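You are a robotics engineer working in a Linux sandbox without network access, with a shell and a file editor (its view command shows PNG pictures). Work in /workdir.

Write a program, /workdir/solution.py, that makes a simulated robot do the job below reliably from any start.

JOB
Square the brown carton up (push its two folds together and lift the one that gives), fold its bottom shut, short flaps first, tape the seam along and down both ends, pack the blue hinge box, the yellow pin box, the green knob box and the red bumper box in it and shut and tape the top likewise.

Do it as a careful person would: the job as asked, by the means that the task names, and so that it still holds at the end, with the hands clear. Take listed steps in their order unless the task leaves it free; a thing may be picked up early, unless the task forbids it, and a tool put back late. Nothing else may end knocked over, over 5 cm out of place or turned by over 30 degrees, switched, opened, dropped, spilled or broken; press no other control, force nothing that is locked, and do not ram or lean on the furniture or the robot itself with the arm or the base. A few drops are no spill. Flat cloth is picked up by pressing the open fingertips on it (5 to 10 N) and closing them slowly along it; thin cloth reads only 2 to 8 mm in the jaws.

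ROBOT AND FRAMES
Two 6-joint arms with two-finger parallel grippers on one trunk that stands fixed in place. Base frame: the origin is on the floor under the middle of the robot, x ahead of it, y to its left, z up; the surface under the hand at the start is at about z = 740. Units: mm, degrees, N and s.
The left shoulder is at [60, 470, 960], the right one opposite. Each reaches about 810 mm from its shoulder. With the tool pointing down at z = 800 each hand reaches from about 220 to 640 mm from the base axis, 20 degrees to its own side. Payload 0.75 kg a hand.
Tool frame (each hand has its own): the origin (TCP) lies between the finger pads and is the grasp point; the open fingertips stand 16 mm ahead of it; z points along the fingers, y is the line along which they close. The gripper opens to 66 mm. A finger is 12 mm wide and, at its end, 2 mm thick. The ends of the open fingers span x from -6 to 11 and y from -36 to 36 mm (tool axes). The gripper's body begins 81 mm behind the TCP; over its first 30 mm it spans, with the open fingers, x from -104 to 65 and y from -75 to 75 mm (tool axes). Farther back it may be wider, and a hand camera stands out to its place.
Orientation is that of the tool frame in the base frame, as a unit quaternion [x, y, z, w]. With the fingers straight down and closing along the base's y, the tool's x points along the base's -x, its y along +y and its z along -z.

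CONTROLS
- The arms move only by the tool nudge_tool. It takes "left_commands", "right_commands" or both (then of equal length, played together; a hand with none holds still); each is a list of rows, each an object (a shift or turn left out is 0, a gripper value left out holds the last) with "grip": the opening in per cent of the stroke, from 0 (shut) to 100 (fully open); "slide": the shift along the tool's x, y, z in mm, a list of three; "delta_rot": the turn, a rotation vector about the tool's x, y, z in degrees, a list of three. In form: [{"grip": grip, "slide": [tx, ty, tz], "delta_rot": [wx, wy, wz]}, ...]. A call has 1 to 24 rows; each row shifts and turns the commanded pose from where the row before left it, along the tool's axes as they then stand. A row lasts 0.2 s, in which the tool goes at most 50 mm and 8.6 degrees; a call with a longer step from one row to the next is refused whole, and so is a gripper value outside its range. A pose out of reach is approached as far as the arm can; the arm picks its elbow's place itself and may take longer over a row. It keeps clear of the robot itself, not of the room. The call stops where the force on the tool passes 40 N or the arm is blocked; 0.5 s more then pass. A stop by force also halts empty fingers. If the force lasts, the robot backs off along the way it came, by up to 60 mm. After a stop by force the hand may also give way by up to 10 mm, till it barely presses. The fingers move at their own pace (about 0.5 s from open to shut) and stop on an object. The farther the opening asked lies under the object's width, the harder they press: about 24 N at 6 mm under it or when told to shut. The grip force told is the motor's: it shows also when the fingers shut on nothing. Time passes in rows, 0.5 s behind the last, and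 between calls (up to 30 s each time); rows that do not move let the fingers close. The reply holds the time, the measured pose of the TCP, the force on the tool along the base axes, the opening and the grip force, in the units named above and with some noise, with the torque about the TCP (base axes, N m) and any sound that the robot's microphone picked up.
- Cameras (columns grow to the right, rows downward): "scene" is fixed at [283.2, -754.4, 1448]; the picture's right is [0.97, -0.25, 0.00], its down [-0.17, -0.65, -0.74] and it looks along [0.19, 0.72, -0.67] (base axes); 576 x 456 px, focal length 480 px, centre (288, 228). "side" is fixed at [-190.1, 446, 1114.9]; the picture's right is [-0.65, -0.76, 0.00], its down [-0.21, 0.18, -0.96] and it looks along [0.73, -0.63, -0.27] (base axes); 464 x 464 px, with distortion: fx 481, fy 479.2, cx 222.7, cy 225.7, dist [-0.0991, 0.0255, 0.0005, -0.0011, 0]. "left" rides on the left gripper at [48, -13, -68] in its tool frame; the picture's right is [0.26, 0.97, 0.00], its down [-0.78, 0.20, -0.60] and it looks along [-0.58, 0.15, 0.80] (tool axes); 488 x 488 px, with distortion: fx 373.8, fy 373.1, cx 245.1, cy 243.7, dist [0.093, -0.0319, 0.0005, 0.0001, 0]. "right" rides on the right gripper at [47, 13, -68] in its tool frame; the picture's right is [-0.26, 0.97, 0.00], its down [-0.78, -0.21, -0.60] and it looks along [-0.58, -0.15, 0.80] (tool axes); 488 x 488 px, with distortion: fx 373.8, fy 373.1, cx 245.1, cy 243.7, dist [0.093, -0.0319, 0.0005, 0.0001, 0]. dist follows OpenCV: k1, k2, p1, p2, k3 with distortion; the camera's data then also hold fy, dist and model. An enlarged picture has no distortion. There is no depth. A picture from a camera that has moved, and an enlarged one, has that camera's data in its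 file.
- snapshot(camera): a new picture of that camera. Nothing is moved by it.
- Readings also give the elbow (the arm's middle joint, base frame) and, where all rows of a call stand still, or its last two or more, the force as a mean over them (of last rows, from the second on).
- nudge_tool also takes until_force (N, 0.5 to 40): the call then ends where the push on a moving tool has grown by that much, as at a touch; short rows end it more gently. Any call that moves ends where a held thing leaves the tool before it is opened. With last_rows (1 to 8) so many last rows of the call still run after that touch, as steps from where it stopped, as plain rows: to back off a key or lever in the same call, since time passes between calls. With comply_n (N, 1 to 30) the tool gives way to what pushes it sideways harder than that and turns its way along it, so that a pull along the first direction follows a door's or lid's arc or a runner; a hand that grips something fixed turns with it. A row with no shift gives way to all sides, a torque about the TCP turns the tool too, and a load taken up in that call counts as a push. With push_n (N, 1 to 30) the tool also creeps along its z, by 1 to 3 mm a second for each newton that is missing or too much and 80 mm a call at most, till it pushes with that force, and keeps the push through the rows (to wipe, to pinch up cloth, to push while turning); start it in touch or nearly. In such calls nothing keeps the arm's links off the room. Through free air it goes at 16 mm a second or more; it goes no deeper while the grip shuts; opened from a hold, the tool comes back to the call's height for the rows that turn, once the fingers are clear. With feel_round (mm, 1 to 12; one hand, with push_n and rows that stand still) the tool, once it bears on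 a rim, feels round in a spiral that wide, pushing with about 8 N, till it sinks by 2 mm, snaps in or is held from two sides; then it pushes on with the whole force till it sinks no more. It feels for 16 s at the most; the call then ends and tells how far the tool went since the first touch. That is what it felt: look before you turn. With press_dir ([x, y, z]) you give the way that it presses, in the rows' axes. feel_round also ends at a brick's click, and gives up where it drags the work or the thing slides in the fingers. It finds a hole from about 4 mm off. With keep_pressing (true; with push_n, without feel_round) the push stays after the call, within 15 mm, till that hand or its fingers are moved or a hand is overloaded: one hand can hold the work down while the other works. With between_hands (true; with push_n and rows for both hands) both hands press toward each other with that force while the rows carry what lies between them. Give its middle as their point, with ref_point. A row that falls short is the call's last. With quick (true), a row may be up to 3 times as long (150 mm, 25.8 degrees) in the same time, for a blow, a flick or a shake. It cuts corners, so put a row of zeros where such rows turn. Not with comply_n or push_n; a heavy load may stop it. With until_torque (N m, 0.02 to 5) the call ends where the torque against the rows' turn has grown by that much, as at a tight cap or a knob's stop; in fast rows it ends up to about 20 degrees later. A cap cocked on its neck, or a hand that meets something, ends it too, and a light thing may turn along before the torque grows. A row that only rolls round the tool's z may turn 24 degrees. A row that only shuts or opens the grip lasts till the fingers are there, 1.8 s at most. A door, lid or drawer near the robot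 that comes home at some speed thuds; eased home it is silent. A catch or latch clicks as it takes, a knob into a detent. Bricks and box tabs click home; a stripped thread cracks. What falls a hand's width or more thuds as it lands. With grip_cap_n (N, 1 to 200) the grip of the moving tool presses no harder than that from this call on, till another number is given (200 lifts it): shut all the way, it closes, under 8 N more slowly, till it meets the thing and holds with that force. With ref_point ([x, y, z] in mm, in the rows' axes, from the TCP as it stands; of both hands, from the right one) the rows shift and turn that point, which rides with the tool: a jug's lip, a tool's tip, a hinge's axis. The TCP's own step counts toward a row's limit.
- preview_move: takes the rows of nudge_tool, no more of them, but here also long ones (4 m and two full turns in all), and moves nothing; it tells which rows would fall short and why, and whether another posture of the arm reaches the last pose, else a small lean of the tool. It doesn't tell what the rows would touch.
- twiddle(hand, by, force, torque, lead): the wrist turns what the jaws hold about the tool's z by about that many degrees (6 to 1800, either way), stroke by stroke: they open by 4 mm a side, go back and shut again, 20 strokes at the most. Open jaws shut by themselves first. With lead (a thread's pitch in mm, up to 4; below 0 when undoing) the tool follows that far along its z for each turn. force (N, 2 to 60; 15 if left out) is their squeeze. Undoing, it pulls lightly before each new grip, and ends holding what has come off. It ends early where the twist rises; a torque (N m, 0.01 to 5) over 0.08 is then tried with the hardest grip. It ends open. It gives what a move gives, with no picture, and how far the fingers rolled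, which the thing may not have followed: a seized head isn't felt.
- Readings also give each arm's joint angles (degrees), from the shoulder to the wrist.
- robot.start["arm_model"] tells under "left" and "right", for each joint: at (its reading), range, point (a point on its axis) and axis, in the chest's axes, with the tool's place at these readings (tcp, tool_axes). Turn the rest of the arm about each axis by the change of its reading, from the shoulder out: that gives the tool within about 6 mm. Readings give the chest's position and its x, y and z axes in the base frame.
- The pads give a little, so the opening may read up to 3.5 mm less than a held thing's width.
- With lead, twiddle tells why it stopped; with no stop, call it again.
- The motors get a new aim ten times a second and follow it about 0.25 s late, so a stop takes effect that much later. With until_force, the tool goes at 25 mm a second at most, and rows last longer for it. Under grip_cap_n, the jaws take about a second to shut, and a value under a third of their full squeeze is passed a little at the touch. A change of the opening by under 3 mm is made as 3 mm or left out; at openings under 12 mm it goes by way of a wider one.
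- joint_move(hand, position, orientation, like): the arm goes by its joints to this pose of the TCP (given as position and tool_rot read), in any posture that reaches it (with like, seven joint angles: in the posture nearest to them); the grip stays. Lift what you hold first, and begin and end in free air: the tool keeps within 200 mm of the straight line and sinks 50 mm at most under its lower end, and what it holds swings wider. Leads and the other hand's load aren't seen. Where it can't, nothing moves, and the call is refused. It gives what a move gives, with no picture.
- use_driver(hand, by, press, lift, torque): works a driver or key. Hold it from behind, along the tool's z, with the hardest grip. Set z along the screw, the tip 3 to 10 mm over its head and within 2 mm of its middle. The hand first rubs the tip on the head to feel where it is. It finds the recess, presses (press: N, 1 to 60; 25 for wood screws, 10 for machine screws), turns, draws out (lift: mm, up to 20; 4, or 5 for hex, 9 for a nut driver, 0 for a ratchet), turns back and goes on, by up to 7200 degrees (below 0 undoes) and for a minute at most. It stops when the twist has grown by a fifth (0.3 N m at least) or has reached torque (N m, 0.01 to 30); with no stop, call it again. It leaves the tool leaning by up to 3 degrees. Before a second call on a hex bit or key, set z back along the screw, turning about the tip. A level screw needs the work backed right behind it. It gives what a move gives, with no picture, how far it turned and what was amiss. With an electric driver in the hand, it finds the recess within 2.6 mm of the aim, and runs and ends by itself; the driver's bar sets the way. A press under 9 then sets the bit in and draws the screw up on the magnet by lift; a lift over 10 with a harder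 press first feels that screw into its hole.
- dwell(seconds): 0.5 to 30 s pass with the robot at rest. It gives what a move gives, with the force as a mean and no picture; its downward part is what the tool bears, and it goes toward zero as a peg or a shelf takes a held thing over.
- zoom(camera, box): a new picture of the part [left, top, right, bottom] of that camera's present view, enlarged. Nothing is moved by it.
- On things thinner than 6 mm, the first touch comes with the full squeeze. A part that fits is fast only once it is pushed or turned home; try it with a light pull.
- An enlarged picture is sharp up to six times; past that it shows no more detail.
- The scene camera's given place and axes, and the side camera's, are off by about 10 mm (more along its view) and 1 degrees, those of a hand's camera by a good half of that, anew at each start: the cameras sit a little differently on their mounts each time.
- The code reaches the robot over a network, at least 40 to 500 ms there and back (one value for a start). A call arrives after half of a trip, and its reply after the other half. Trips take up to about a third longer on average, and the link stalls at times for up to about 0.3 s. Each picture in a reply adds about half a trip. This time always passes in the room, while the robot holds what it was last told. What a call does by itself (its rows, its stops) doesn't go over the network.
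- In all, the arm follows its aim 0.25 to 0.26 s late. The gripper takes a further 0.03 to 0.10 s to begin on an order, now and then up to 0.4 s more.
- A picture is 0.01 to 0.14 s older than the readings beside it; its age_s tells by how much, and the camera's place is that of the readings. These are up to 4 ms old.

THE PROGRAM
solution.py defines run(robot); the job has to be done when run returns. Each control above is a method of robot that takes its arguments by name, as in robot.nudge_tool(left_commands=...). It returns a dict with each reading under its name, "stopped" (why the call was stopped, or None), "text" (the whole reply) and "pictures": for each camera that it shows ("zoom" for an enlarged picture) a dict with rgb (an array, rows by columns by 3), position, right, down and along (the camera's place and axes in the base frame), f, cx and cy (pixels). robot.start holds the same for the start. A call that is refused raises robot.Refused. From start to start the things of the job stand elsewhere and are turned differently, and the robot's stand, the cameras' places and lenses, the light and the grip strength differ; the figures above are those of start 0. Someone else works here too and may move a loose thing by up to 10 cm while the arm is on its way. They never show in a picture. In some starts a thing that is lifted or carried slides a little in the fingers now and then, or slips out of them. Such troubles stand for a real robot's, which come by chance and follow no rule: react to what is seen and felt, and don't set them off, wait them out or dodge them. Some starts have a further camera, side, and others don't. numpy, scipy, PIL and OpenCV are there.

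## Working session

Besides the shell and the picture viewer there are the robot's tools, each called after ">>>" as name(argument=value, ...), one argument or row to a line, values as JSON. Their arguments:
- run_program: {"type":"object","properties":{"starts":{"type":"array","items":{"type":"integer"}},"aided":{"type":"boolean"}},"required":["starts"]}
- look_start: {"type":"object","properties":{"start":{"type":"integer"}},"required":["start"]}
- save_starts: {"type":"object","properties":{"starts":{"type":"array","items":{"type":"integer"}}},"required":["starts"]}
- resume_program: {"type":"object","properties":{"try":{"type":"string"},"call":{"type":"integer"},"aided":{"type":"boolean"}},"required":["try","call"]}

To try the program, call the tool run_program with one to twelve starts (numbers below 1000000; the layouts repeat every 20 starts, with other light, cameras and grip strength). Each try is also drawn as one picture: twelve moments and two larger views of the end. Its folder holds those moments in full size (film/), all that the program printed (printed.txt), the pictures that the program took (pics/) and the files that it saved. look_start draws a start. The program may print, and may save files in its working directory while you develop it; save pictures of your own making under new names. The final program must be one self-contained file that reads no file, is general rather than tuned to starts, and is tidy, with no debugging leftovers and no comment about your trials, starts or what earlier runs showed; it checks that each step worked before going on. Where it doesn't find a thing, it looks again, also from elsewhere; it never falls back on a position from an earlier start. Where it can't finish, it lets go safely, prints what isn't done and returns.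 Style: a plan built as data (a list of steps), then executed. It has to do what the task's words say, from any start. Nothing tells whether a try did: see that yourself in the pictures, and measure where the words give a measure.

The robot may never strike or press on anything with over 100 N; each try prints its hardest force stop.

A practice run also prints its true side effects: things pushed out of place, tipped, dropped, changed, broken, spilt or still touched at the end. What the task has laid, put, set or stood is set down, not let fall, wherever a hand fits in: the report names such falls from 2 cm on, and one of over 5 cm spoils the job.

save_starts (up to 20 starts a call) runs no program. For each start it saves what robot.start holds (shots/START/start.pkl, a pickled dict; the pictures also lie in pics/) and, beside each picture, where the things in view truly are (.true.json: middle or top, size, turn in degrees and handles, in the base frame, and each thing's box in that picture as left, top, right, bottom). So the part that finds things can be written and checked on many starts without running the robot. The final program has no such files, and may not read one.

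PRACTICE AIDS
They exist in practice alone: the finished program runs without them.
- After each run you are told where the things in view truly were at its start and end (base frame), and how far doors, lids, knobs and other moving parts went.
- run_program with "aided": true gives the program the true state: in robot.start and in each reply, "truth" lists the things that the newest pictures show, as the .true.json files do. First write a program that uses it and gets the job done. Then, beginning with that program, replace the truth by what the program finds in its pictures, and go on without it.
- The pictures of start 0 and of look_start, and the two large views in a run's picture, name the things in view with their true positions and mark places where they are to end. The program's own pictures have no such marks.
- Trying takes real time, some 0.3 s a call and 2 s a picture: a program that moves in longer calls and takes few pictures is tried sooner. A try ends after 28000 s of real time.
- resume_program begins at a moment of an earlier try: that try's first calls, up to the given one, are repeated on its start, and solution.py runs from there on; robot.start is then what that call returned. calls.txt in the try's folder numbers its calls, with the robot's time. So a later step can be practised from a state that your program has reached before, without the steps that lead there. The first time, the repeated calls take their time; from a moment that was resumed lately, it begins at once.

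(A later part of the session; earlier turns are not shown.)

```bash
cd /workdir; cat src/40_see.py src/60_tape.py src/65_pack.py src/90_plan.py
```

```text
# ---------------------------------------------------------------- looking

def viewpoints(rig, hand, points, distance, but):
    """Postures from which a hand's camera has a free view of these points, the handiest first."""
    arm, target, postures, costs = rig.arms[hand], points.mean(0), [], []
    for bearing, slope, roll in product(range(0, 360, 30), (50, 65, 80), range(0, 360, 45)):
        along = -rz(bearing) @ ry(-slope) @ X
        camera = Pose(target - distance * along, axes(along, y=-Z) @ rz(roll) @ rx(-9))
        for room, q in arm.ways([camera @ arm.camera.inv()]):
            if room > 8 and abs(q[4]) > 15:
                postures.append(q)
                costs.append(np.abs(q - rig.joints(hand)) @ (2, 1, 1, 0.5, 0.5, 0.4) + 3 * abs(slope - 65))
    found, solids, other = [], rig.solids(but), rig.balls(OTHER[hand])
    for q, cost, room in zip(postures, costs, rig.clearance(hand, postures) if postures else []):
        if room > 35:
            eye = (arm.tool(q) @ arm.camera).p
            found.append((cost + 1000 * (behind_balls(eye, points, *other) | behind(eye, points, solids)).mean(), q))
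    return [q for _, q in sorted(found, key=lambda pair: pair[0])]


def look_at(rig, hand, points, eyes, but=()):
    """A picture of these points, taken well away from the `eyes` so far, or None if there is no such place."""
    distance = max(280, 2.1 * np.linalg.norm(points - points.mean(0), axis=1).max())
    if rig.width(hand) < 60:
        rig.grip(hand, 66)
    for q in viewpoints(rig, hand, points, distance, but):
        eye = (rig.arms[hand].tool(q) @ rig.arms[hand].camera).p
        if all(norm(eye - other) > distance / 3 for other in eyes):
            eyes.append(eye)
            rig.go(hand, q)
            rig.wait()
            return Picture(rig.look(hand))
    return None


def recognise(picture, thing, around=None):
    """Update a thing from a picture; it is sought near where it was, or widely around a spot. True if seen."""
    if around is None:
        found = picture.locate(thing, 114, range(-30, 31, 5))
    else:
        found = picture.locate(thing.moved(np.r_[(around - thing.pose.p)[:2], 0, 0, 0, 0]), 240, thing.turns)
    if picture.quality(found) < thing.plain:
        return False
    vars(thing).update(vars(found))
    thing.rest()
    return True


def find(job, things, hands=HANDS):
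    """Look over the table, part by part and from new sides each round, till all these things are seen."""
    rig = job.rig
    parts = [(hand, vec(450, y, TABLE), []) for hand, y in (("left", 130), ("right", -220), ("right", -560))]
    for _, (hand, spot, eyes) in product(range(3), parts):
        picture = hand in hands and look_at(rig, hand, spot + CORNERS * (160, 160, 0), eyes)
        if picture:
            things = [thing for thing in things if not recognise(picture, thing, spot)]
            if hand == "left":
                rig.park(hand)
        if not things:
            return
    raise Failed(f"the {things[0].name} is nowhere to be seen")


def see(job, thing, hand="right"):
    """Look at a thing till a picture bears out what is known of it; returns its pose."""
    eyes = []
    for attempt in range(5):
        expected = thing.lines()
        picture = look_at(job.rig, hand, corners(thing.solids()), eyes, but=(thing.name,))
        if picture and recognise(picture, thing):
            if np.linalg.norm(thing.lines() - expected, axis=-1).max() < 35:
                return thing.pose
        elif attempt == 2:
            find(job, [thing], [h for h in HANDS if h == hand or job.rig.parked(h)])
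            eyes = []
    raise Failed(f"the {thing.name} is not to be seen as it should be")


def glance(job, thing, hand):
    """Look at a thing from where the hand is; True if it is seen."""
    return recognise(Picture(job.rig.look(hand)), thing)


def standing_board(spots):
    """The room that the instruction board takes, from the spots that were matched above the table."""
    spots = spots[(spots[:, 2] > TABLE + 70) & (np.abs(spots - (700, -230, 900)) < (400, 600, 250)).all(1)]
    if len(spots) < 30:
        return Thing(Pose())
    for _ in range(5):
        middle, (_, _, R) = spots.mean(0), np.linalg.svd(spots - spots.mean(0), full_matrices=False)
        off = np.abs((spots - middle) @ R[2])
        spots = spots[off < max(8, 2 * off.mean())]
    R = axes(R[2], x=-Z)
    low, high = np.percentile((spots - middle) @ R, (0.5, 99.5), axis=0)
    return Thing(Pose(middle, R), cuboid(low - (35, 35, 6), high + (130, 35, 6)))


def see_hold(job):
    fit_hold(job, job.rig.look("right"))
    return job.hold


# ---------------------------------------------------------------- taping

TAIL = 45.0   # how far the tape goes down each end
LEAN = -12.0  # of the gun, from hanging head down, as it rolls up the first end and along the seam


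def gun_over(carton, x, up, lean):
    """The gun's pose with its roller over the seam's line, so far above the shut end."""
    R = ry(lean) @ np.column_stack([-Z, -X, Y])
    return carton @ Pose(vec(x, 0, Carton.LID + up) - R @ Gun.ROLLER, R)


def gun_ways(job, lying):
    """The tool's poses that raise the lying gun on its head, and those that carry it to the carton."""
    grasp, ways = job.hold.inv(), []
    over = gun_over(job.carton.pose, -175, -52, LEAN)(grasp.p)
    for swing in (100, 70, 40, -100, -70):
        rising = []
        for angle in (0, 10, 20, 30, 40, 48, 55, 62, 70):
            pose = lying.turned(lying.R[:, 1] * angle, lying(vec(153, 0, -Gun.HEIGHT)))
            pose = pose + (lying(grasp.p) - pose(grasp.p)) * (1, 1, 0)
            rising.append(pose.turned(Z * swing * angle / 70, pose(grasp.p)) @ grasp)
        first, last = lying.yaw + swing, job.carton.pose.yaw + 90 - 360 * (swing < 0)
        carried = [Pose(rising[-1].p + 60 * Z + share * (over - rising[-1].p - 60 * Z),
                        axes(rz(first + (last - first) * (0.1 + 0.9 * share)) @ X, x=-Z) @ grasp.R)
                   for share in np.linspace(0, 1, 7)]
        ways.append((job.rig.arms["right"].room(rising + carried), rising, carried))
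    return max(ways, key=lambda way: way[0])[1:]


def take_gun(job):
    rig, gun = job.rig, job.gun
    job.hold = Gun.GRASP.inv()
    see(job, gun)
    for _ in range(4):
        expected = gun.pose
        rising, carried = gun_ways(job, expected)
        rig.travel("right", rising[0].back(90), *rising, *carried)
        rig.wait()
        if not glance(job, gun, "right"):
            see(job, gun)
        if max(gun.pose.gap(expected)) < 8:
            break
    else:
        raise Failed("the tape gun does not keep still")
    job.gun_home = job.gun_home or gun.pose
    rising, carried = gun_ways(job, gun.pose)
    rig.grip("right", 50)
    rig.move("right", rising[0].back(30))
    rig.settle(["right"])
    note(job, "at the gun", "right")
    rig.move("right", rising[0], step=10)
    rig.grip("right", 0)
    rig.wait()
    if abs(rig.width("right") - Gun.HANDLE_WIDTH) > 6:
        raise Failed("the hand has missed the tape gun")
    see_hold(job)
    rig.load["right"] = (2.0, np.zeros(3))
    rig.move("right", *rising[1:], step=12, swing=4)
    see_hold(job)
    del rig.blocks[Gun.name]
    rig.load["right"] = (Gun.WEIGHT, job.hold(Gun.BALANCE))
    rig.held["right"] = [np.c_[job.hold(Gun.BALLS[:, :3]), Gun.BALLS[:, 3]]]
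    rig.move("right", *carried, step=20, swing=6)
    see_hold(job)


def roll(job, x, up, lean=LEAN, along=0.0, press=0.0):
    """The tool's pose that has the roller at a place, pushing along the seam and down.

    The gun twists between the soft pads, so the hand turns past it by as much.
    """
    pose = job.carton.pose
    gun, force = gun_over(pose, x, up, lean), pose.R @ vec(along, 0, -press)
    tool = gun @ job.hold.inv()
    job.rig.point["right"] = job.hold(Gun.ROLLER)
    torque = np.cross(gun(Gun.ROLLER) - tool.p, force) + np.cross(gun(Gun.BALANCE) - tool.p, Gun.WEIGHT * Z)
    return tool.turned(gun.R[:, 2] * (torque @ gun.R[:, 2]) / 90, tool.p).pushing(force)


def pin(pose, up=0.0, force=0.0, along=0.0):
    """The left hand's shut fingers on the far flap, out of the gun's way."""
    tool = fingertip(vec(80, -66, Carton.LID + up), down(rz(-55) @ -X, 30), Z)
    return (pose @ tool).pushing(pose.R @ vec(along, 0, -force))


def tape_first_end(job):
    """Roll up the right end wall."""
    rig, carton, wall = job.rig, job.carton, -Carton.END - Gun.ROLLER_RADIUS
    holding, before = rig.aimed("left"), carton.pose
    rig.move("right", roll(job, wall - 15, -TAIL), roll(job, wall, -TAIL), step=8)
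    rig.move_both({"right": [roll(job, wall, -TAIL, along=6.5)],
                   "left": [holding.pushing(holding.force - 3 * before.R[:, 0])]}, step=3)
    note(job, "wall", *HANDS)
    rig.move("right", roll(job, wall, 0, along=6.5), step=6)
    note(job, "wall top", "right")
    glance(job, carton, "left")
    holding = (holding + (carton.pose.p - before.p) * (1, 1, 0)).pushing(holding.force)
    rig.move_both({"right": [roll(job, x, up) for x, up in ((-137, 4), (-139, 25), (-130, 35), (-112, 30))],
                   "left": [holding] * 4}, step=8)
    see_hold(job)


def tape_seam(job):
    """Roll along the seam; once the tape holds the flaps, the left hand makes way."""
    rig, carton, up = job.rig, job.carton, Gun.ROLLER_RADIUS
    rig.move("right", roll(job, -112, up), roll(job, -112, up, along=1, press=9), step=4)
    note(job, "landed", *HANDS)
    rig.move("right", roll(job, -45, up, along=2, press=9), step=8)
    note(job, "rolled", *HANDS)
    holding = rig.aimed("left")
    rig.move("left", holding.pushing(0 * Z), holding + 25 * Z, step=8)
    glance(job, carton, "left")
    rig.grip("left", 0)
    rig.travel("left", pin(carton.pose, 30), pin(carton.pose))
    rig.move("left", pin(carton.pose, 5), pin(carton.pose), pin(carton.pose, force=14), step=6)
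    rig.move("right", roll(job, 30, up, along=2, press=9), step=8)
    note(job, "rolled", "right")
    rig.move("right", roll(job, 114, up, along=2, press=9), step=8)
    note(job, "rolled", *HANDS)


def tape_last_end(job):
    """Roll down the left end wall and tilt the blade into the tape."""
    rig, pose = job.rig, job.carton.pose
    see_hold(job)
    rig.move("right", *[roll(job, *place) for place in ((116, 14), (124, 28, 5), (150, 24, 35), (158, -18, 60))],
             step=10, swing=5)
    see_hold(job)
    rig.move_both({"right": [roll(job, 130, -18, 60), roll(job, 130, -18, 60, -6)],
                   "left": [pin(pose, force=16), pin(pose, force=18, along=3)]}, step=4)
    note(job, "wall", "right")
    rig.move("right", roll(job, 130, -TAIL, 60, -6), step=6)
    note(job, "wall end", "right")
    rig.move("right", roll(job, 134, -TAIL, 45, -4), roll(job, 138, -TAIL, 32, -4), step=6, swing=3)
    note(job, "cut")
    rig.move_both({"right": [roll(job, 146, -TAIL, 30), roll(job, 180, 8 - TAIL, 25), roll(job, 180, 40, 10)],
                   "left": [pin(pose, force=12)] * 3}, step=15)
    rig.move("left", pin(pose), pin(pose, 40), step=10)
    rig.park("left")


def put_gun_back(job):
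    rig = job.rig
    rig.move("right", roll(job, 100, 50, 0), roll(job, -100, 50), roll(job, -175, 50))
    see_hold(job)
    rising, carried = gun_ways(job, job.gun_home)
    rig.move("right", *carried[::-1], step=25, swing=6)
    rig.point["right"] = np.zeros(3)
    rig.move("right", rising[-1] + 15 * Z, rising[-1], step=10)
    rig.load["right"], rig.held["right"] = (2.0, np.zeros(3)), []
    rig.move("right", *rising[::-1], step=12, swing=4)
    rig.load["right"] = (0.0, np.zeros(3))
    rig.move("right", rising[0])
    note(job, "down", "right")
    rig.grip("right", 50)
    rig.move("right", rising[0].back(90), step=15)
    job.hold, job.gun.pose, rig.blocks[Gun.name] = None, job.gun_home, job.gun
    shift, twist = see(job, job.gun).gap(job.gun_home)
    note(job, f"gun back {shift:.0f} mm {twist:.0f} deg")


def check_tape(job):
    see(job, job.carton)
    see(job, job.carton, "left")
    job.rig.park("left")


# ---------------------------------------------------------------- packing

RELAY = vec(222, -62, 0)   # beside the carton's left end, where both hands reach


def box_grasp(box, camera, lean):
    return fingertip(max(7, box.size[2] - 20) * Z, ry(lean) @ -Z, camera * X)


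def facing(pose, direction):
    return pose if pose.R[:, 0] @ direction > 0 else pose @ Pose(R=rz(180))


def take_box(job, hand, box, start, way, grasps):
    """Grip a box so that the hand can take it along this way; returns the tool's pose on it."""
    rig = job.rig
    grasp = max(grasps, key=lambda g: min(20, rig.arms[hand].room([p @ g for p in [start + 70 * Z, start, *way]])))
    rig.grip(hand, min(66, box.size[1] + 18))
    rig.travel(hand, *[pose @ grasp for pose in [start + 70 * Z, start, *way]])
    rig.move(hand, (start + 35 * Z) @ grasp)
    rig.settle([hand], 1.5)
    note(job, "over the box", hand)
    rig.move(hand, start @ grasp, step=10)
    if abs(rig.grip(hand, 0, grip_cap_n=14) - box.size[1]) > 6:
        raise Failed(f"the hand has missed the {box.name}")
    del rig.blocks[box.name]
    return grasp


def fetch_box(job, name):
    """The left hand brings a box to where the right one can take it."""
    rig, box = job.rig, job.boxes[name]
    spot = Pose(at_level(job.carton.pose(RELAY), TABLE), job.carton.pose.R)
    start = facing(see(job, box, "left"), Y)
    way = [start + 65 * Z, spot + 75 * Z, spot + 20 * Z, spot]
    grasp = take_box(job, "left", box, start, way, [box_grasp(box, 1, lean) for lean in (15, 25, 35)])
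    rig.move("left", *[pose @ grasp for pose in way[:-1]], step=25)
    rig.move("left", spot @ grasp, step=6)
    note(job, "set down", "left")
    rig.grip("left", box.size[1] + 16, grip_cap_n=200)
    rig.move("left", (spot + 80 * Z) @ grasp)
    box.pose, rig.blocks[name] = spot, box
    rig.park("left")


def pack_box(job, name):
    rig, box, carton = job.rig, job.boxes[name], job.carton.pose
    (x, y), tilt = box.seat, 14 * np.sign(box.seat[1])   # tilted, so that the hand clears the long flaps

    def inside(y, up, tilt=0.0):
        return carton @ Pose((x, y, Carton.FLOOR - 1.2 + up + box.size[1] / 2 * abs(sin(tilt))), rx(tilt))

    start = facing(see(job, box), carton.R[:, 0])
    way = [start + 215 * Z, inside(0, 208), inside(0, 65), inside(y, 47, tilt), inside(y, 0, tilt)]
    grasp = take_box(job, "right", box, start, way, [box_grasp(box, -1, -11 * np.sign(x))])
    poses = [pose @ grasp for pose in way]
    rig.move("right", *poses[:2], inside(0, 123) @ grasp)
    rig.settle(["right"], 1.5)
    rig.move("right", *poses[2:], step=10, swing=4)
    note(job, "set down", "right")
    rig.grip("right", box.size[1] + 8, grip_cap_n=200)
    rig.move("right", *poses[:0:-1], step=15, swing=5)
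    box.pose = carton @ Pose((x, y, Carton.FLOOR))
    note(job, "out", "right")


# ---------------------------------------------------------------- the plan

class Job:
    """What the steps know and hand on."""

    def __init__(self, robot):
        self.rig = Rig(robot)
        self.carton = Carton(placed(0, 0, TABLE + 6.5, 90, -90), Carton.FLAT)
        self.gun = Gun(Pose((TABLE + Gun.HEIGHT) * Z))
        self.gun_home = None   # where the gun lay
        self.hold = None       # the gun's pose in the right tool's frame, while it is held
        self.boxes = {name: Box(name, *facts) for name, *facts in BOXES}
        self.rig.blocks.update(FURNITURE)


def get_ready(job):
    rig = job.rig
    for hand in HANDS:
        rig.jump(hand, rig.PARKED[hand])
    views = survey(rig)
    pairs = match_views(views)
    if min(fit_joint_zeros(rig, views, pairs).values()) < 100:
        raise Failed("the hand cameras see too little to set the arms by")
    rig.blocks["board"] = standing_board(matched_spots(views, pairs))
    things = [job.carton, job.gun, *job.boxes.values()]
    find(job, things)
    rig.blocks.update({thing.name: thing for thing in things})


def look_at_carton(job):
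    see(job, job.carton)


def shut_and_tape(end):
    return [(f"hold the {end}'s short flaps flat", wedge_short_flaps),
            (f"fold the {end}'s far flap", fold_far_flap),
            (f"fold the {end}'s near flap", fold_near_flap),
            ("take the tape gun", take_gun),
            (f"tape the {end}'s first end", tape_first_end),
            (f"tape the {end}'s seam", tape_seam),
            (f"tape the {end}'s last end", tape_last_end),
            ("put the tape gun back", put_gun_back),
            (f"check the {end}'s tape", check_tape)]


FLAT_PLACE = placed(381, -245, TABLE + 6.5, 90, -90)
PLAN = [
    ("set the arms and find the things", get_ready),
    ("slide the flat carton within reach", bring_flat, FLAT_PLACE),
    ("square the carton up", square_up, FLAT_PLACE),
    ("stand it bottom up", stand_up, placed(385, -170, TABLE + Carton.RIM, 90)),
    ("fold the bottom's short flaps", fold_short_flaps),
    ("turn the carton for taping", drag, placed(385, -185, 0, 130)),
    *shut_and_tape("bottom"),
    ("lay the carton on its side", tip_over, placed(440, -230, TABLE + Carton.FLANK, 105, -90)),
    ("stand it on its bottom", raise_up, placed(394, -203, TABLE + Carton.LID, 130)),
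    ("bring the carton into place", drag, placed(398, -203, 0, 130)),
    *[step for name, *_ in BOXES for step in ((f"fetch the {name}", fetch_box, name),
                                              (f"pack the {name}", pack_box, name))],
    ("look at the packed carton", look_at_carton),
    ("fold the top's short flaps", fold_short_flaps),
    *shut_and_tape("top"),
]
```

```bash
cd /workdir; cat src/50_erect.py src/55_shut.py
```

```text
# ---------------------------------------------------------------- squaring and moving the carton

def fingertip(point, along, camera, finger=0, width=66.0):
    """The tool's pose with the end of its fingers (finger 1 or -1: of that one alone) at a point."""
    R = axes(along, x=camera)
    return Pose(point - R @ vec(3, finger * (width / 2 + 1), 16), R)


def down(heading, pitch):
    return unit(heading) * cos(pitch) - Z * sin(pitch)


def at_level(point, z):
    return vec(point[0], point[1], z)


def slide_flat(job, goal):
    """Press two fingertips on the flat carton and slide it."""
    rig, carton = job.rig, job.carton
    start, end = [pose @ fingertip(-6.5 * Y, Y, Z) for pose in (carton.pose, carton.pose.toward(goal, 1.08))]
    pull = unit(end.p - start.p) * min(4, norm(end.p - start.p) / 8) - 8 * Z
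    rig.travel("right", start + 50 * Z, start, end)
    rig.move("right", start + 10 * Z)
    rig.move("right", start, start.pushing(-8 * Z), step=5)
    rig.move("right", start.toward(end, 0.15).pushing(pull), end.pushing(pull), step=15, swing=3)
    rig.move("right", end, end + 50 * Z, step=15)
    carton.pose = goal


def turn_flat(job, angle):
    """Push one end of the flat carton's near edge, so that it turns by about this angle."""
    rig, pose = job.rig, job.carton.pose
    end, front = -np.sign(angle), pose.R[:, 2]
    edge = at_level(pose(vec(170 * end, 0, Carton.RIM + 6)), TABLE + 1)
    touches = [fingertip(edge, down(front, pitch), camera * front) for pitch in (90, 75) for camera in (1, -1)]
    stroke = (3 - 185 * sin(abs(angle))) * front
    touch = max(touches, key=lambda t: min(20, rig.ease("right", [t + 12 * front, t + stroke], but=("carton", "table"))))
    rig.grip("right", 0)
    rig.travel("right", touch + 12 * front + 50 * Z, touch, touch + stroke)
    rig.move("right", touch + 12 * front, (touch + stroke).pushing(-front), step=8)
    rig.move("right", touch + stroke + 10 * front, touch + stroke + 10 * front + 50 * Z, step=15)
    job.carton.pose = pose.turned(angle * Z, pose(-30 * X))


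def bring_flat(job, goal):
    """Bring the flat carton to where both hands reach its folds."""
    for _ in range(8):
        pose = see(job, job.carton)
        angle, roomy = wrap(goal.yaw - pose.yaw), goal.p + 42 * X
        if abs(angle) <= 3.5 and norm(goal.p - pose.p) < 10:
            return
        if abs(angle) <= 3.5 or abs(angle) < 5 and norm(goal.p - pose.p) > 25:
            slide_flat(job, goal)
        elif norm((roomy - pose.p) / (22 + 2.5 * max(0, 14 - abs(angle)), 45, 45)) < 1:
            turn_flat(job, angle)
        else:
            slide_flat(job, Pose(roomy, pose.toward(goal, 0.2).R))
    raise Failed("the flat carton does not slide into place")


class Folds:
    """The two hands at the flat carton's folds, as the angle between its walls opens from 2 degrees."""

    def __init__(self, job):
        self.rig, pose = job.rig, job.carton.pose
        self.left, _, self.front = pose.R.T
        self.hinge = at_level(pose.p, TABLE) + self.left * (Carton.HALF_LENGTH + Carton.HALF_WIDTH * sin(job.carton.skew))
        self.raised = dict.fromkeys(HANDS, 0.0)   # how much too high each hand feels the table

    def low_fold(self, angle):
        """It is pushed to the right as the carton opens, to where both hands can clamp the tube."""
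        return self.hinge - self.left * np.interp(angle, (25, 70), (0, 100))

    def high_fold(self, angle):
        return (self.low_fold(angle) + (Carton.CARD + 2 * Carton.HALF_WIDTH * sin(angle)) * Z
                - 2 * (Carton.HALF_LENGTH + Carton.HALF_WIDTH * cos(angle)) * self.left)

    def stop(self, angle, out=0.0, up=0.0):
        up = up + self.raised["left"] + np.interp(angle, (20, 45), (2.5, 7))
        point = self.low_fold(angle) + (1 + out) * self.left + up * Z
        return fingertip(point, down(-self.left, np.interp(angle, (40, 70), (66, 42))), self.front, 1, 2)

    def lift(self, angle, out=0.0, up=0.0):
        point = self.high_fold(angle) - out * self.left + (self.raised["right"] + up) * Z
        return fingertip(point, down(self.left, 70), self.front, -1)

    def feel_table(self):
        """The folds only give where they are pushed within 2 mm of their creases."""
        rig, height = self.rig, self.high_fold(2)[2] - TABLE - 0.4

        def touch(up):
            return {"left": self.stop(2, 12, up - 1.7), "right": self.lift(2, 14, up - height)}

        rig.grip("left", 0)
        rig.travel("left", touch(60)["left"], self.stop(2), self.stop(97))
        rig.travel("right", touch(60)["right"], self.lift(2), self.lift(90), self.lift(134))
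        rig.move_both({h: [pose] for h, pose in touch(10).items()}, step=15)
        rig.move_both({h: [pose, pose.pushing(-6 * Z)] for h, pose in touch(-2).items()}, step=4)
        note(self.job, "touch firm")
        rig.move_both({h: [pose.pushing(-3 * Z)] for h, pose in touch(-1).items()}, step=4)
        note(self.job, "touch light")
        self.raised = {h: rig.pose(h).p[2] - pose.p[2] for h, pose in touch(0).items()}

    def squeeze(self, angles, forces):
        paths = {"left": [], "right": []}
        for angle, force in zip(angles, forces):
            push = (force * unit(self.low_fold(angle) + Carton.CARD * Z - self.high_fold(angle))
                    - np.interp(angle, (70, 90), (0, 3)) * Z)
            press = np.interp(angle, (20, 45), (4, 1))
            paths["left"].append(self.stop(angle).pushing(-(push @ self.left) * self.left - press * Z))
            paths["right"].append(self.lift(angle).pushing(push))
        self.rig.move_both(paths, step=6)

    def span(self):
        return norm(self.rig.pose("left")(vec(3, 2, 16)) - self.rig.pose("right")(vec(3, -34, 16)))

    def open(self, angle, force):
        """Squeeze and lift; True if the folds came as much nearer to each other as they must."""
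        self.rig.move_both({"left": [self.stop(angle, 10).pushing(-3 * Z)], "right": [self.lift(angle, 10)]}, step=5)
        self.rig.settle(["right"], 0.8)
        self.squeeze((angle, angle), (4, force))
        before = self.span()
        angles = np.linspace(angle, max(angle + 5, 36), 8)[1:]
        forces = np.interp(angles, (12, 25, 50), (force, 10, 7))
        self.squeeze(angles, forces)
        nearer = np.diff([norm(self.high_fold(a) - self.low_fold(a)) for a in (angles[-1], angle)])[0]
        note(self.job, f"opening: nearer {before - self.span():.1f} of {nearer:.1f} raised {np.array(list(self.raised.values()))}")
        if abs(before - self.span() - nearer) < 10:
            return True
        self.squeeze(np.r_[angles[::-1], angle], np.r_[forces[::-1], 0])
        self.rig.move_both({"left": [self.stop(angle, 10), self.stop(angle, 10, 60)],
                            "right": [self.lift(angle, 10), self.lift(angle, 10, 60)]}, step=15)
        return False

    def overbend(self, until):
        """The walls spring back by some 45 degrees, so they are held that far past square for a while."""
        rig, left = self.rig, self.left
        self.squeeze((42, 48, 55, 62, 70, 80, 90, 97), [7.5] + [7] * 7)
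        rig.move("right", self.lift(97).pushing(2 * left - 8 * Z))
        rig.move("left", self.stop(97, 10), self.stop(97, 40, 60), self.stop(97, 150, 150))
        rig.move("right", *[self.lift(a).pushing(np.interp(a, (97, 125), (2, 0)) * left
                                                 - np.interp(a, (97, 125), (8, 5)) * Z)
                            for a in np.linspace(97, until, 9)], step=10)
        rig.wait(4)
        note(self.job, "overbent")
        rig.move("right", *[self.lift(a).pushing(-np.interp(a, (88, 135), (0, 5)) * Z) for a in np.linspace(until, 88, 10)],
                 self.lift(88, 30, 10), self.lift(88, 100, 60), step=10)


def square_up(job, place):
    """Push the two folds together, lift the right one and bend the walls past square."""
    carton = job.carton
    for higher, force in ((0, 18), (-2, 22), (2, 22), (0, 26)):
        bring_flat(job, place)
        folds = Folds(job)
        folds.job = job
        folds.feel_table()
        folds.raised["right"] += higher
        if folds.open(90 - carton.skew, force):
            break
        job.rig.park("left")
    else:
        raise Failed("the carton does not open")
    folds.overbend(134)
    carton.pose = Pose(folds.low_fold(90) - Carton.HALF_LENGTH * folds.left + Carton.FLANK * Z, carton.pose.R)
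    carton.skew = 0.0
    see(job, job.carton)
    if abs(carton.skew) > 15:
        raise Failed("the carton does not stay square")


def clamp(pose, hand, at, roll, pitch, gap=0.0, force=0.0):
    """A hand's two fingertips on its end wall, at (y, z); with no roll they lie across the tube."""
    inward = -SIDE[hand] * X
    R = rx(roll) @ axes(down(inward, pitch), x=-Z)
    end = vec(3 - 5 * np.clip(pitch / 12, -1, 1), 0, 16)
    return (pose @ Pose(vec(0, *at) - (Carton.END + gap) * inward - R @ end, R)).pushing(force * pose.R @ inward)


def carry(job, path, at, rolls, pitches, force, width):
    """Clamp the carton between the two hands and take it through these poses."""
    rig = job.rig

    def hands(*stations):
        return {h: [clamp(path[i], h, at, roll, pitches[i], gap, push) + up * Z for i, gap, push, up in stations]
                for h, roll in zip(HANDS, rolls)}

    before, after = hands((0, 20, 0, 30), (0, 20, 0, 0)), hands((-1, 22, 0, 0), (-1, 25, 0, 60))
    held = hands(*[(i, 0, force, 0) for i in range(len(path))])
    for hand in HANDS:
        rig.grip(hand, width)
        rig.travel(hand, *before[hand], *held[hand], *after[hand])
    rig.move_both(before)
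    rig.move_both(hands((0, 0, 0, 0), (0, 0, force, 0)), step=5)
    note(job, "clamped")
    rig.move_both({h: poses[1:3] for h, poses in held.items()}, step=12, swing=4)
    note(job, "lifted")
    rig.move_both({h: poses[3:-1] for h, poses in held.items()}, step=15, swing=5)
    note(job, "over")
    rig.move_both(hands((-1, 0, force, -1), (-1, 0, 0, 0), (-1, 22, 0, 0)), step=4)
    rig.move_both(after)
    job.carton.pose = path[-1]


def stand_up(job, goal):
    """Stand the open tube on its top flaps."""
    start = job.carton.pose
    swung = [Pose((start + 85 * Z).toward(goal + 35 * Z, share).p, start.toward(goal, share).R)
             for share in (0.2, 0.5, 0.8, 1)]
    path = [start, start + 40 * Z, *swung, goal + 8 * Z, goal]
    carry(job, path, (-22, 0), (0, 180), np.zeros(len(path)), 6, 66)
    job.rig.park("left")
    see(job, job.carton)


def drag(job, goal):
    """Pinch the standing near flap and drag the carton to its place."""
    rig, carton = job.rig, job.carton
    for _ in range(3):
        shift, twist = carton.pose.gap(Pose(at_level(goal.p, carton.pose.p[2]), goal.R))
        if shift < 12 and twist < 4:
            return
        path = [carton.pose.toward(Pose(at_level(goal.p, carton.pose.p[2]), goal.R), s) for s in np.linspace(0, 1, 7)]
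        pinches = [Pose((0, Carton.FLANK - Carton.CARD / 2, Carton.RIM - 8), axes(-Z, x=s * X)) for s in (1, -1)]
        pinch = max(pinches, key=lambda pinch: rig.arms["right"].room([pose @ pinch for pose in path]))
        poses = [pose @ pinch for pose in path]
        rig.grip("right", 40)
        rig.travel("right", poses[0] + 60 * Z, *poses)
        rig.move("right", poses[0], step=12)
        rig.grip("right", 0, grip_cap_n=14)
        note(job, "pinched")
        rig.move("right", *[pose + 2 * Z for pose in poses], poses[-1], step=10, swing=4)
        rig.grip("right", 40, grip_cap_n=200)
        rig.move("right", poses[-1] + 60 * Z, step=15)
        carton.pose = path[-1]
        see(job, job.carton)
    raise Failed("the carton does not follow the hand")


def tip_over(job, goal):
    """Lay the carton, shut end up, on its far wall, so that its open end faces the robot."""
    carton = job.carton
    start = carton.pose
    swung = [placed(*(start.p + share * (goal.p - start.p))[:2], TABLE + height,
                    start.yaw + share * wrap(goal.yaw - start.yaw), roll)
             for share, height, roll in ((0.7, 160, 0), (1, 175, 30), (1, 160, 60), (1, 110, 88))]
    path = [start, start + 20 * Z, *swung, goal @ Pose(R=rx(180))]
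    carry(job, path, (46, 25), (-30, -30), (18, 18, 0, 0, 0, 12, 12), 10, 46)
    carton.pose, carton.upper, carton.lower = goal, np.zeros(4), 90.0
    job.rig.park("left")
    see(job, job.carton)


def raise_up(job, goal):
    """Pinch the lying carton's upper flap and roll the carton onto its bottom."""
    rig, carton = job.rig, job.carton
    start, ways = carton.pose, []
    for camera, slant, bend in product((1, -1), (0, 20, 40, -20), (0, 15)):
        poses = []
        for share in np.linspace(0, 1, 9):
            tilt = 90 * (1 - share)
            pose = placed(*(start.p + share * (goal.p - start.p))[:2],
                          TABLE + Carton.FLANK * sin(tilt) + (Carton.LID + 1.6) * cos(tilt),
                          start.yaw + share * wrap(goal.yaw - start.yaw), -tilt)
            crease = Pose((0, Carton.CARD / 2 - Carton.FLANK, Carton.LONG_CREASE), rx(bend * (1 - share)))
            poses.append(pose @ crease @ Pose(76 * Z, ry(-slant) @ axes(-Z, x=camera * X)))
        room = rig.ease("right", [poses[0].back(40), *poses], but=("carton",))
        ways.append((min(25, room) - 0.1 * (bend + abs(slant)), poses))
    poses = max(ways, key=lambda way: way[0])[1]
    rig.grip("right", 66)
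    rig.travel("right", poses[0].back(40), *poses)
    rig.move("right", poses[0], step=10)
    rig.grip("right", 0, grip_cap_n=20)
    note(job, "pinched")
    rig.move("right", *poses[1:], step=12, swing=4)
    rig.grip("right", 40, grip_cap_n=200)
    rig.move("right", poses[-1].back(60), step=15)
    carton.pose = goal
    see(job, job.carton)


# ---------------------------------------------------------------- folding an end shut

def on_flap(side, angle, radius, gap=0.0):
    """A point on an upper flap's outer face, in the carton's frame, and that face's normal."""
    out = (X, Y, -X, -Y)[side]
    reach, crease = (Carton.FLANK, Carton.LONG_CREASE) if side % 2 else (Carton.END, Carton.SHORT_CREASE)
    normal, along = out * cos(angle) + Z * sin(angle), Z * cos(angle) - out * sin(angle)
    return (reach - Carton.CARD / 2) * out + crease * Z + radius * along + (2 + gap) * normal, normal


def fold_short_flaps(job):
    """Both hands bend the short flaps far past flat, since the card springs back."""
    rig, carton = job.rig, job.carton

    def push(hand, angle, force=0.0, gap=0.0):
        side = Carton.LEFT if hand == "left" else Carton.RIGHT
        point, normal = on_flap(side, angle, np.interp(angle, (0, 90), (65, 55)), gap)
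        along = down(-SIDE[hand] * X, np.interp(angle, (0, 135), (40, 64)))
        return (carton.pose @ fingertip(point, along, Z)).pushing(-force * carton.pose.R @ normal)

    paths = {h: [push(h, 0, 0, 25)] + [push(h, a, 4 * min(1, a / 50)) for a in np.linspace(0, 124, 14)] for h in HANDS}
    for hand in HANDS:
        rig.grip(hand, 0)
        rig.travel(hand, *paths[hand])
    rig.move_both(paths, step=8)
    rig.wait(4)
    note(job, "overbent")
    rig.move_both({h: [push(h, 105), push(h, 85), push(h, 60), push(h, 60).back(90)] for h in HANDS}, step=12)
    carton.upper[[Carton.LEFT, Carton.RIGHT]] = 75
    rig.park("left")
    see(job, job.carton)
    if carton.upper[[Carton.LEFT, Carton.RIGHT]].min() < 55:
        raise Failed("a short flap does not stay folded")


def wedge(job, z):
    """The right hand, fingers down, between the short flaps' edges and beside the far flap's sweep."""
    def pose(z, twist):
        return job.carton.pose @ fingertip(vec(0, 38, z), -Z, rz(twist) @ -Y)

    room = job.rig.arms["right"].room
    return pose(z, max(range(-12, 13, 2), key=lambda t: min(5, room([pose(175, t), pose(20, t)])) - abs(t) / 20))


def wedge_short_flaps(job):
    """The right hand's jaws open between the short flaps' edges and take them down flat."""
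    rig = job.rig
    angle = job.carton.upper[[Carton.LEFT, Carton.RIGHT]].mean()
    depth = 2 + (Carton.END - Carton.CARD / 2 - Carton.FLAP * sin(angle) - 34.5) / 0.445   # the fingers taper
    entry, end = Carton.SHORT_CREASE + Carton.FLAP * cos(angle) - depth, Carton.SHORT_CREASE - 2 - depth
    rig.grip("right", 36)
    rig.travel("right", wedge(job, 175), wedge(job, 20))
    rig.move("right", wedge(job, 100))
    rig.settle(["right"], 1.5)
    rig.move("right", wedge(job, entry), step=10)
    rig.grip("right", 66)
    rig.move("right", *[wedge(job, z).pushing(-3 * Z) for z in (min(entry, end + 9), end)], step=5)
    rig.grip("right", rig.width("right") + 3)
    job.carton.upper[[Carton.LEFT, Carton.RIGHT]] = 90
    note(job, "wedged")


CRADLE = axes((-0.71, 0.36, -0.6), y=vec(0, 0.857, 0.515))   # one finger on the far flap, one beside the far wall
UPPER_TIP, LOWER_TIP = vec(3, 34, 16), vec(3, -34, 16)


def far_radius(angle):
    """The finger starts near the flap's edge and slides inward, so that the other one clears the wall."""
    return np.interp(angle, (20, 55, 85), (72, 61, 55))


def push_far(pose, angle, force=0.0, gap=0.0, inward=0.0):
    point, _ = on_flap(Carton.FAR, angle, far_radius(angle), gap)
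    _, normal = on_flap(Carton.FAR, angle - np.interp(angle, (10, 30, 75, 90), (0, 6, 6, 0)), 0)
    return (pose @ Pose(point + 55 * X - CRADLE @ UPPER_TIP, CRADLE)).pushing(pose.R @ (inward * Y - force * normal))


def push_near(pose, angle, force=0.0, gap=0.0):
    point, _ = on_flap(Carton.NEAR, angle, np.interp(angle, (35, 90), (75, 53)), gap)
    _, normal = on_flap(Carton.NEAR, min(90, angle + 18), 0)
    return (pose @ fingertip(point - 45 * X, -Z, X, -1)).pushing(-force * pose.R @ normal)


def hold_seam(pose, up=0.0, force=0.0, x=45.0):
    """The left hand's open fingers, one on each long flap."""
    return (pose @ fingertip(vec(x, 0, Carton.LID + up), down(-X, 40), Z)).pushing(-force * Z)


def flap_angle(side, tip):
    """How far a long flap is folded that a fingertip (in the carton's frame) lies on."""
    return atan2(Carton.FLANK - tip[1] * (1 if side == Carton.NEAR else -1), tip[2] - Carton.LONG_CREASE)


def fold_far_flap(job):
    """The left hand folds the far flap, while the right hand keeps the carton from sliding."""
    rig, pose = job.rig, job.carton.pose
    rig.grip("left", 66)
    rig.travel("left", push_far(pose, 0, gap=25), *[push_far(pose, a) for a in np.linspace(0, 90, 7)])
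    rig.move("left", push_far(pose, 0), step=8)
    angle, torque = 0.0, 460.0
    for _ in range(14):
        goal = min(angle + 12, 88)
        rig.move("left", *[push_far(pose, a, torque / far_radius(a) * min(1, a / 10))
                           for a in np.linspace(angle, goal, 4)[1:]], step=7)
        angle = max(0, flap_angle(Carton.FAR, pose.inv()(rig.pose("left")(UPPER_TIP))))
        note(job, f"goal {goal:.0f} felt {angle:.0f} torque {torque:.0f} tip {pose.inv()(rig.pose('left')(UPPER_TIP))}")
        if angle >= 80:
            break
        torque = np.clip(torque + np.clip((goal - angle - 1) * 12, -60, 90), 250, 850)
    else:
        raise Failed("the far flap does not fold")
    rig.move("left", push_far(pose, 90, 12, inward=1), step=6)
    rig.grip("right", 40)
    rig.move("right", wedge(job, 55), wedge(job, 175), step=15)
    note(job, "wedge out", "right")
    job.carton.upper[Carton.FAR] = 90
    see(job, job.carton)
    if job.carton.upper[Carton.FAR] < 75:
        raise Failed("the far flap does not stay down")
    job.carton.pose = pose


def fold_near_flap(job):
    """The right hand folds the near flap against the left hand, which then holds both down."""
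    rig, carton = job.rig, job.carton
    first = carton.pose

    def felt():   # the left hand's lower finger lies on the far wall
        carton.pose = first + first.R[:, 1] * (first.inv()(rig.pose("left")(LOWER_TIP))[1] + Carton.FLANK + 2)
        return carton.pose

    pose = felt()
    rig.grip("right", 66)
    rig.travel("right", push_near(pose, 0, gap=22) + 50 * Z, *[push_near(pose, a) for a in np.linspace(0, 90, 7)])
    rig.move("right", push_near(pose, 0, gap=22), push_near(pose, 0), step=10)
    angle, force = 0.0, 6.0
    for _ in range(12):
        goal = min(angle + 15, 90)
        path = [push_near(pose, a, force * min(1, a / 10)) for a in np.linspace(angle, goal, 4)[1:]]
        rig.move_both({"right": path,
                       "left": [push_far(first, 90, 12, inward=1.5 - p.force @ first.R[:, 1]) for p in path]}, step=7)
        pose = felt()
        angle = max(0, flap_angle(Carton.NEAR, pose.inv()(rig.pose("right")(LOWER_TIP))))
        note(job, f"goal {goal:.0f} felt {angle:.0f} force {force:.1f}")
        if angle >= 80:
            break
        force = np.clip(force + np.clip((goal - angle - 3) * 0.1, -1, 1), 5, 11)
    else:
        raise Failed("the near flap does not fold")
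    rig.move_both({"right": [push_near(pose, 90, 16)], "left": [push_far(first, 90, 9, inward=1)]}, step=5)
    pose, carton.upper[Carton.NEAR] = felt(), 90
    rig.move("left", push_far(pose, 90), *[push_far(pose, 90, gap=gap) - 20 * pose.R[:, 1] for gap in (25, 60)], step=10)
    note(job, "left off")
    rig.travel("left", hold_seam(pose, 35, x=50), hold_seam(pose))
    rig.move("left", hold_seam(pose, 8), hold_seam(pose), hold_seam(pose, force=18), step=6)
    rig.move("right", push_near(pose, 90), push_near(pose, 90, gap=50), step=10)
    see(job, job.carton)
    if carton.upper[[Carton.NEAR, Carton.FAR]].min() < 80:
        raise Failed("the long flaps do not lie flat")
```

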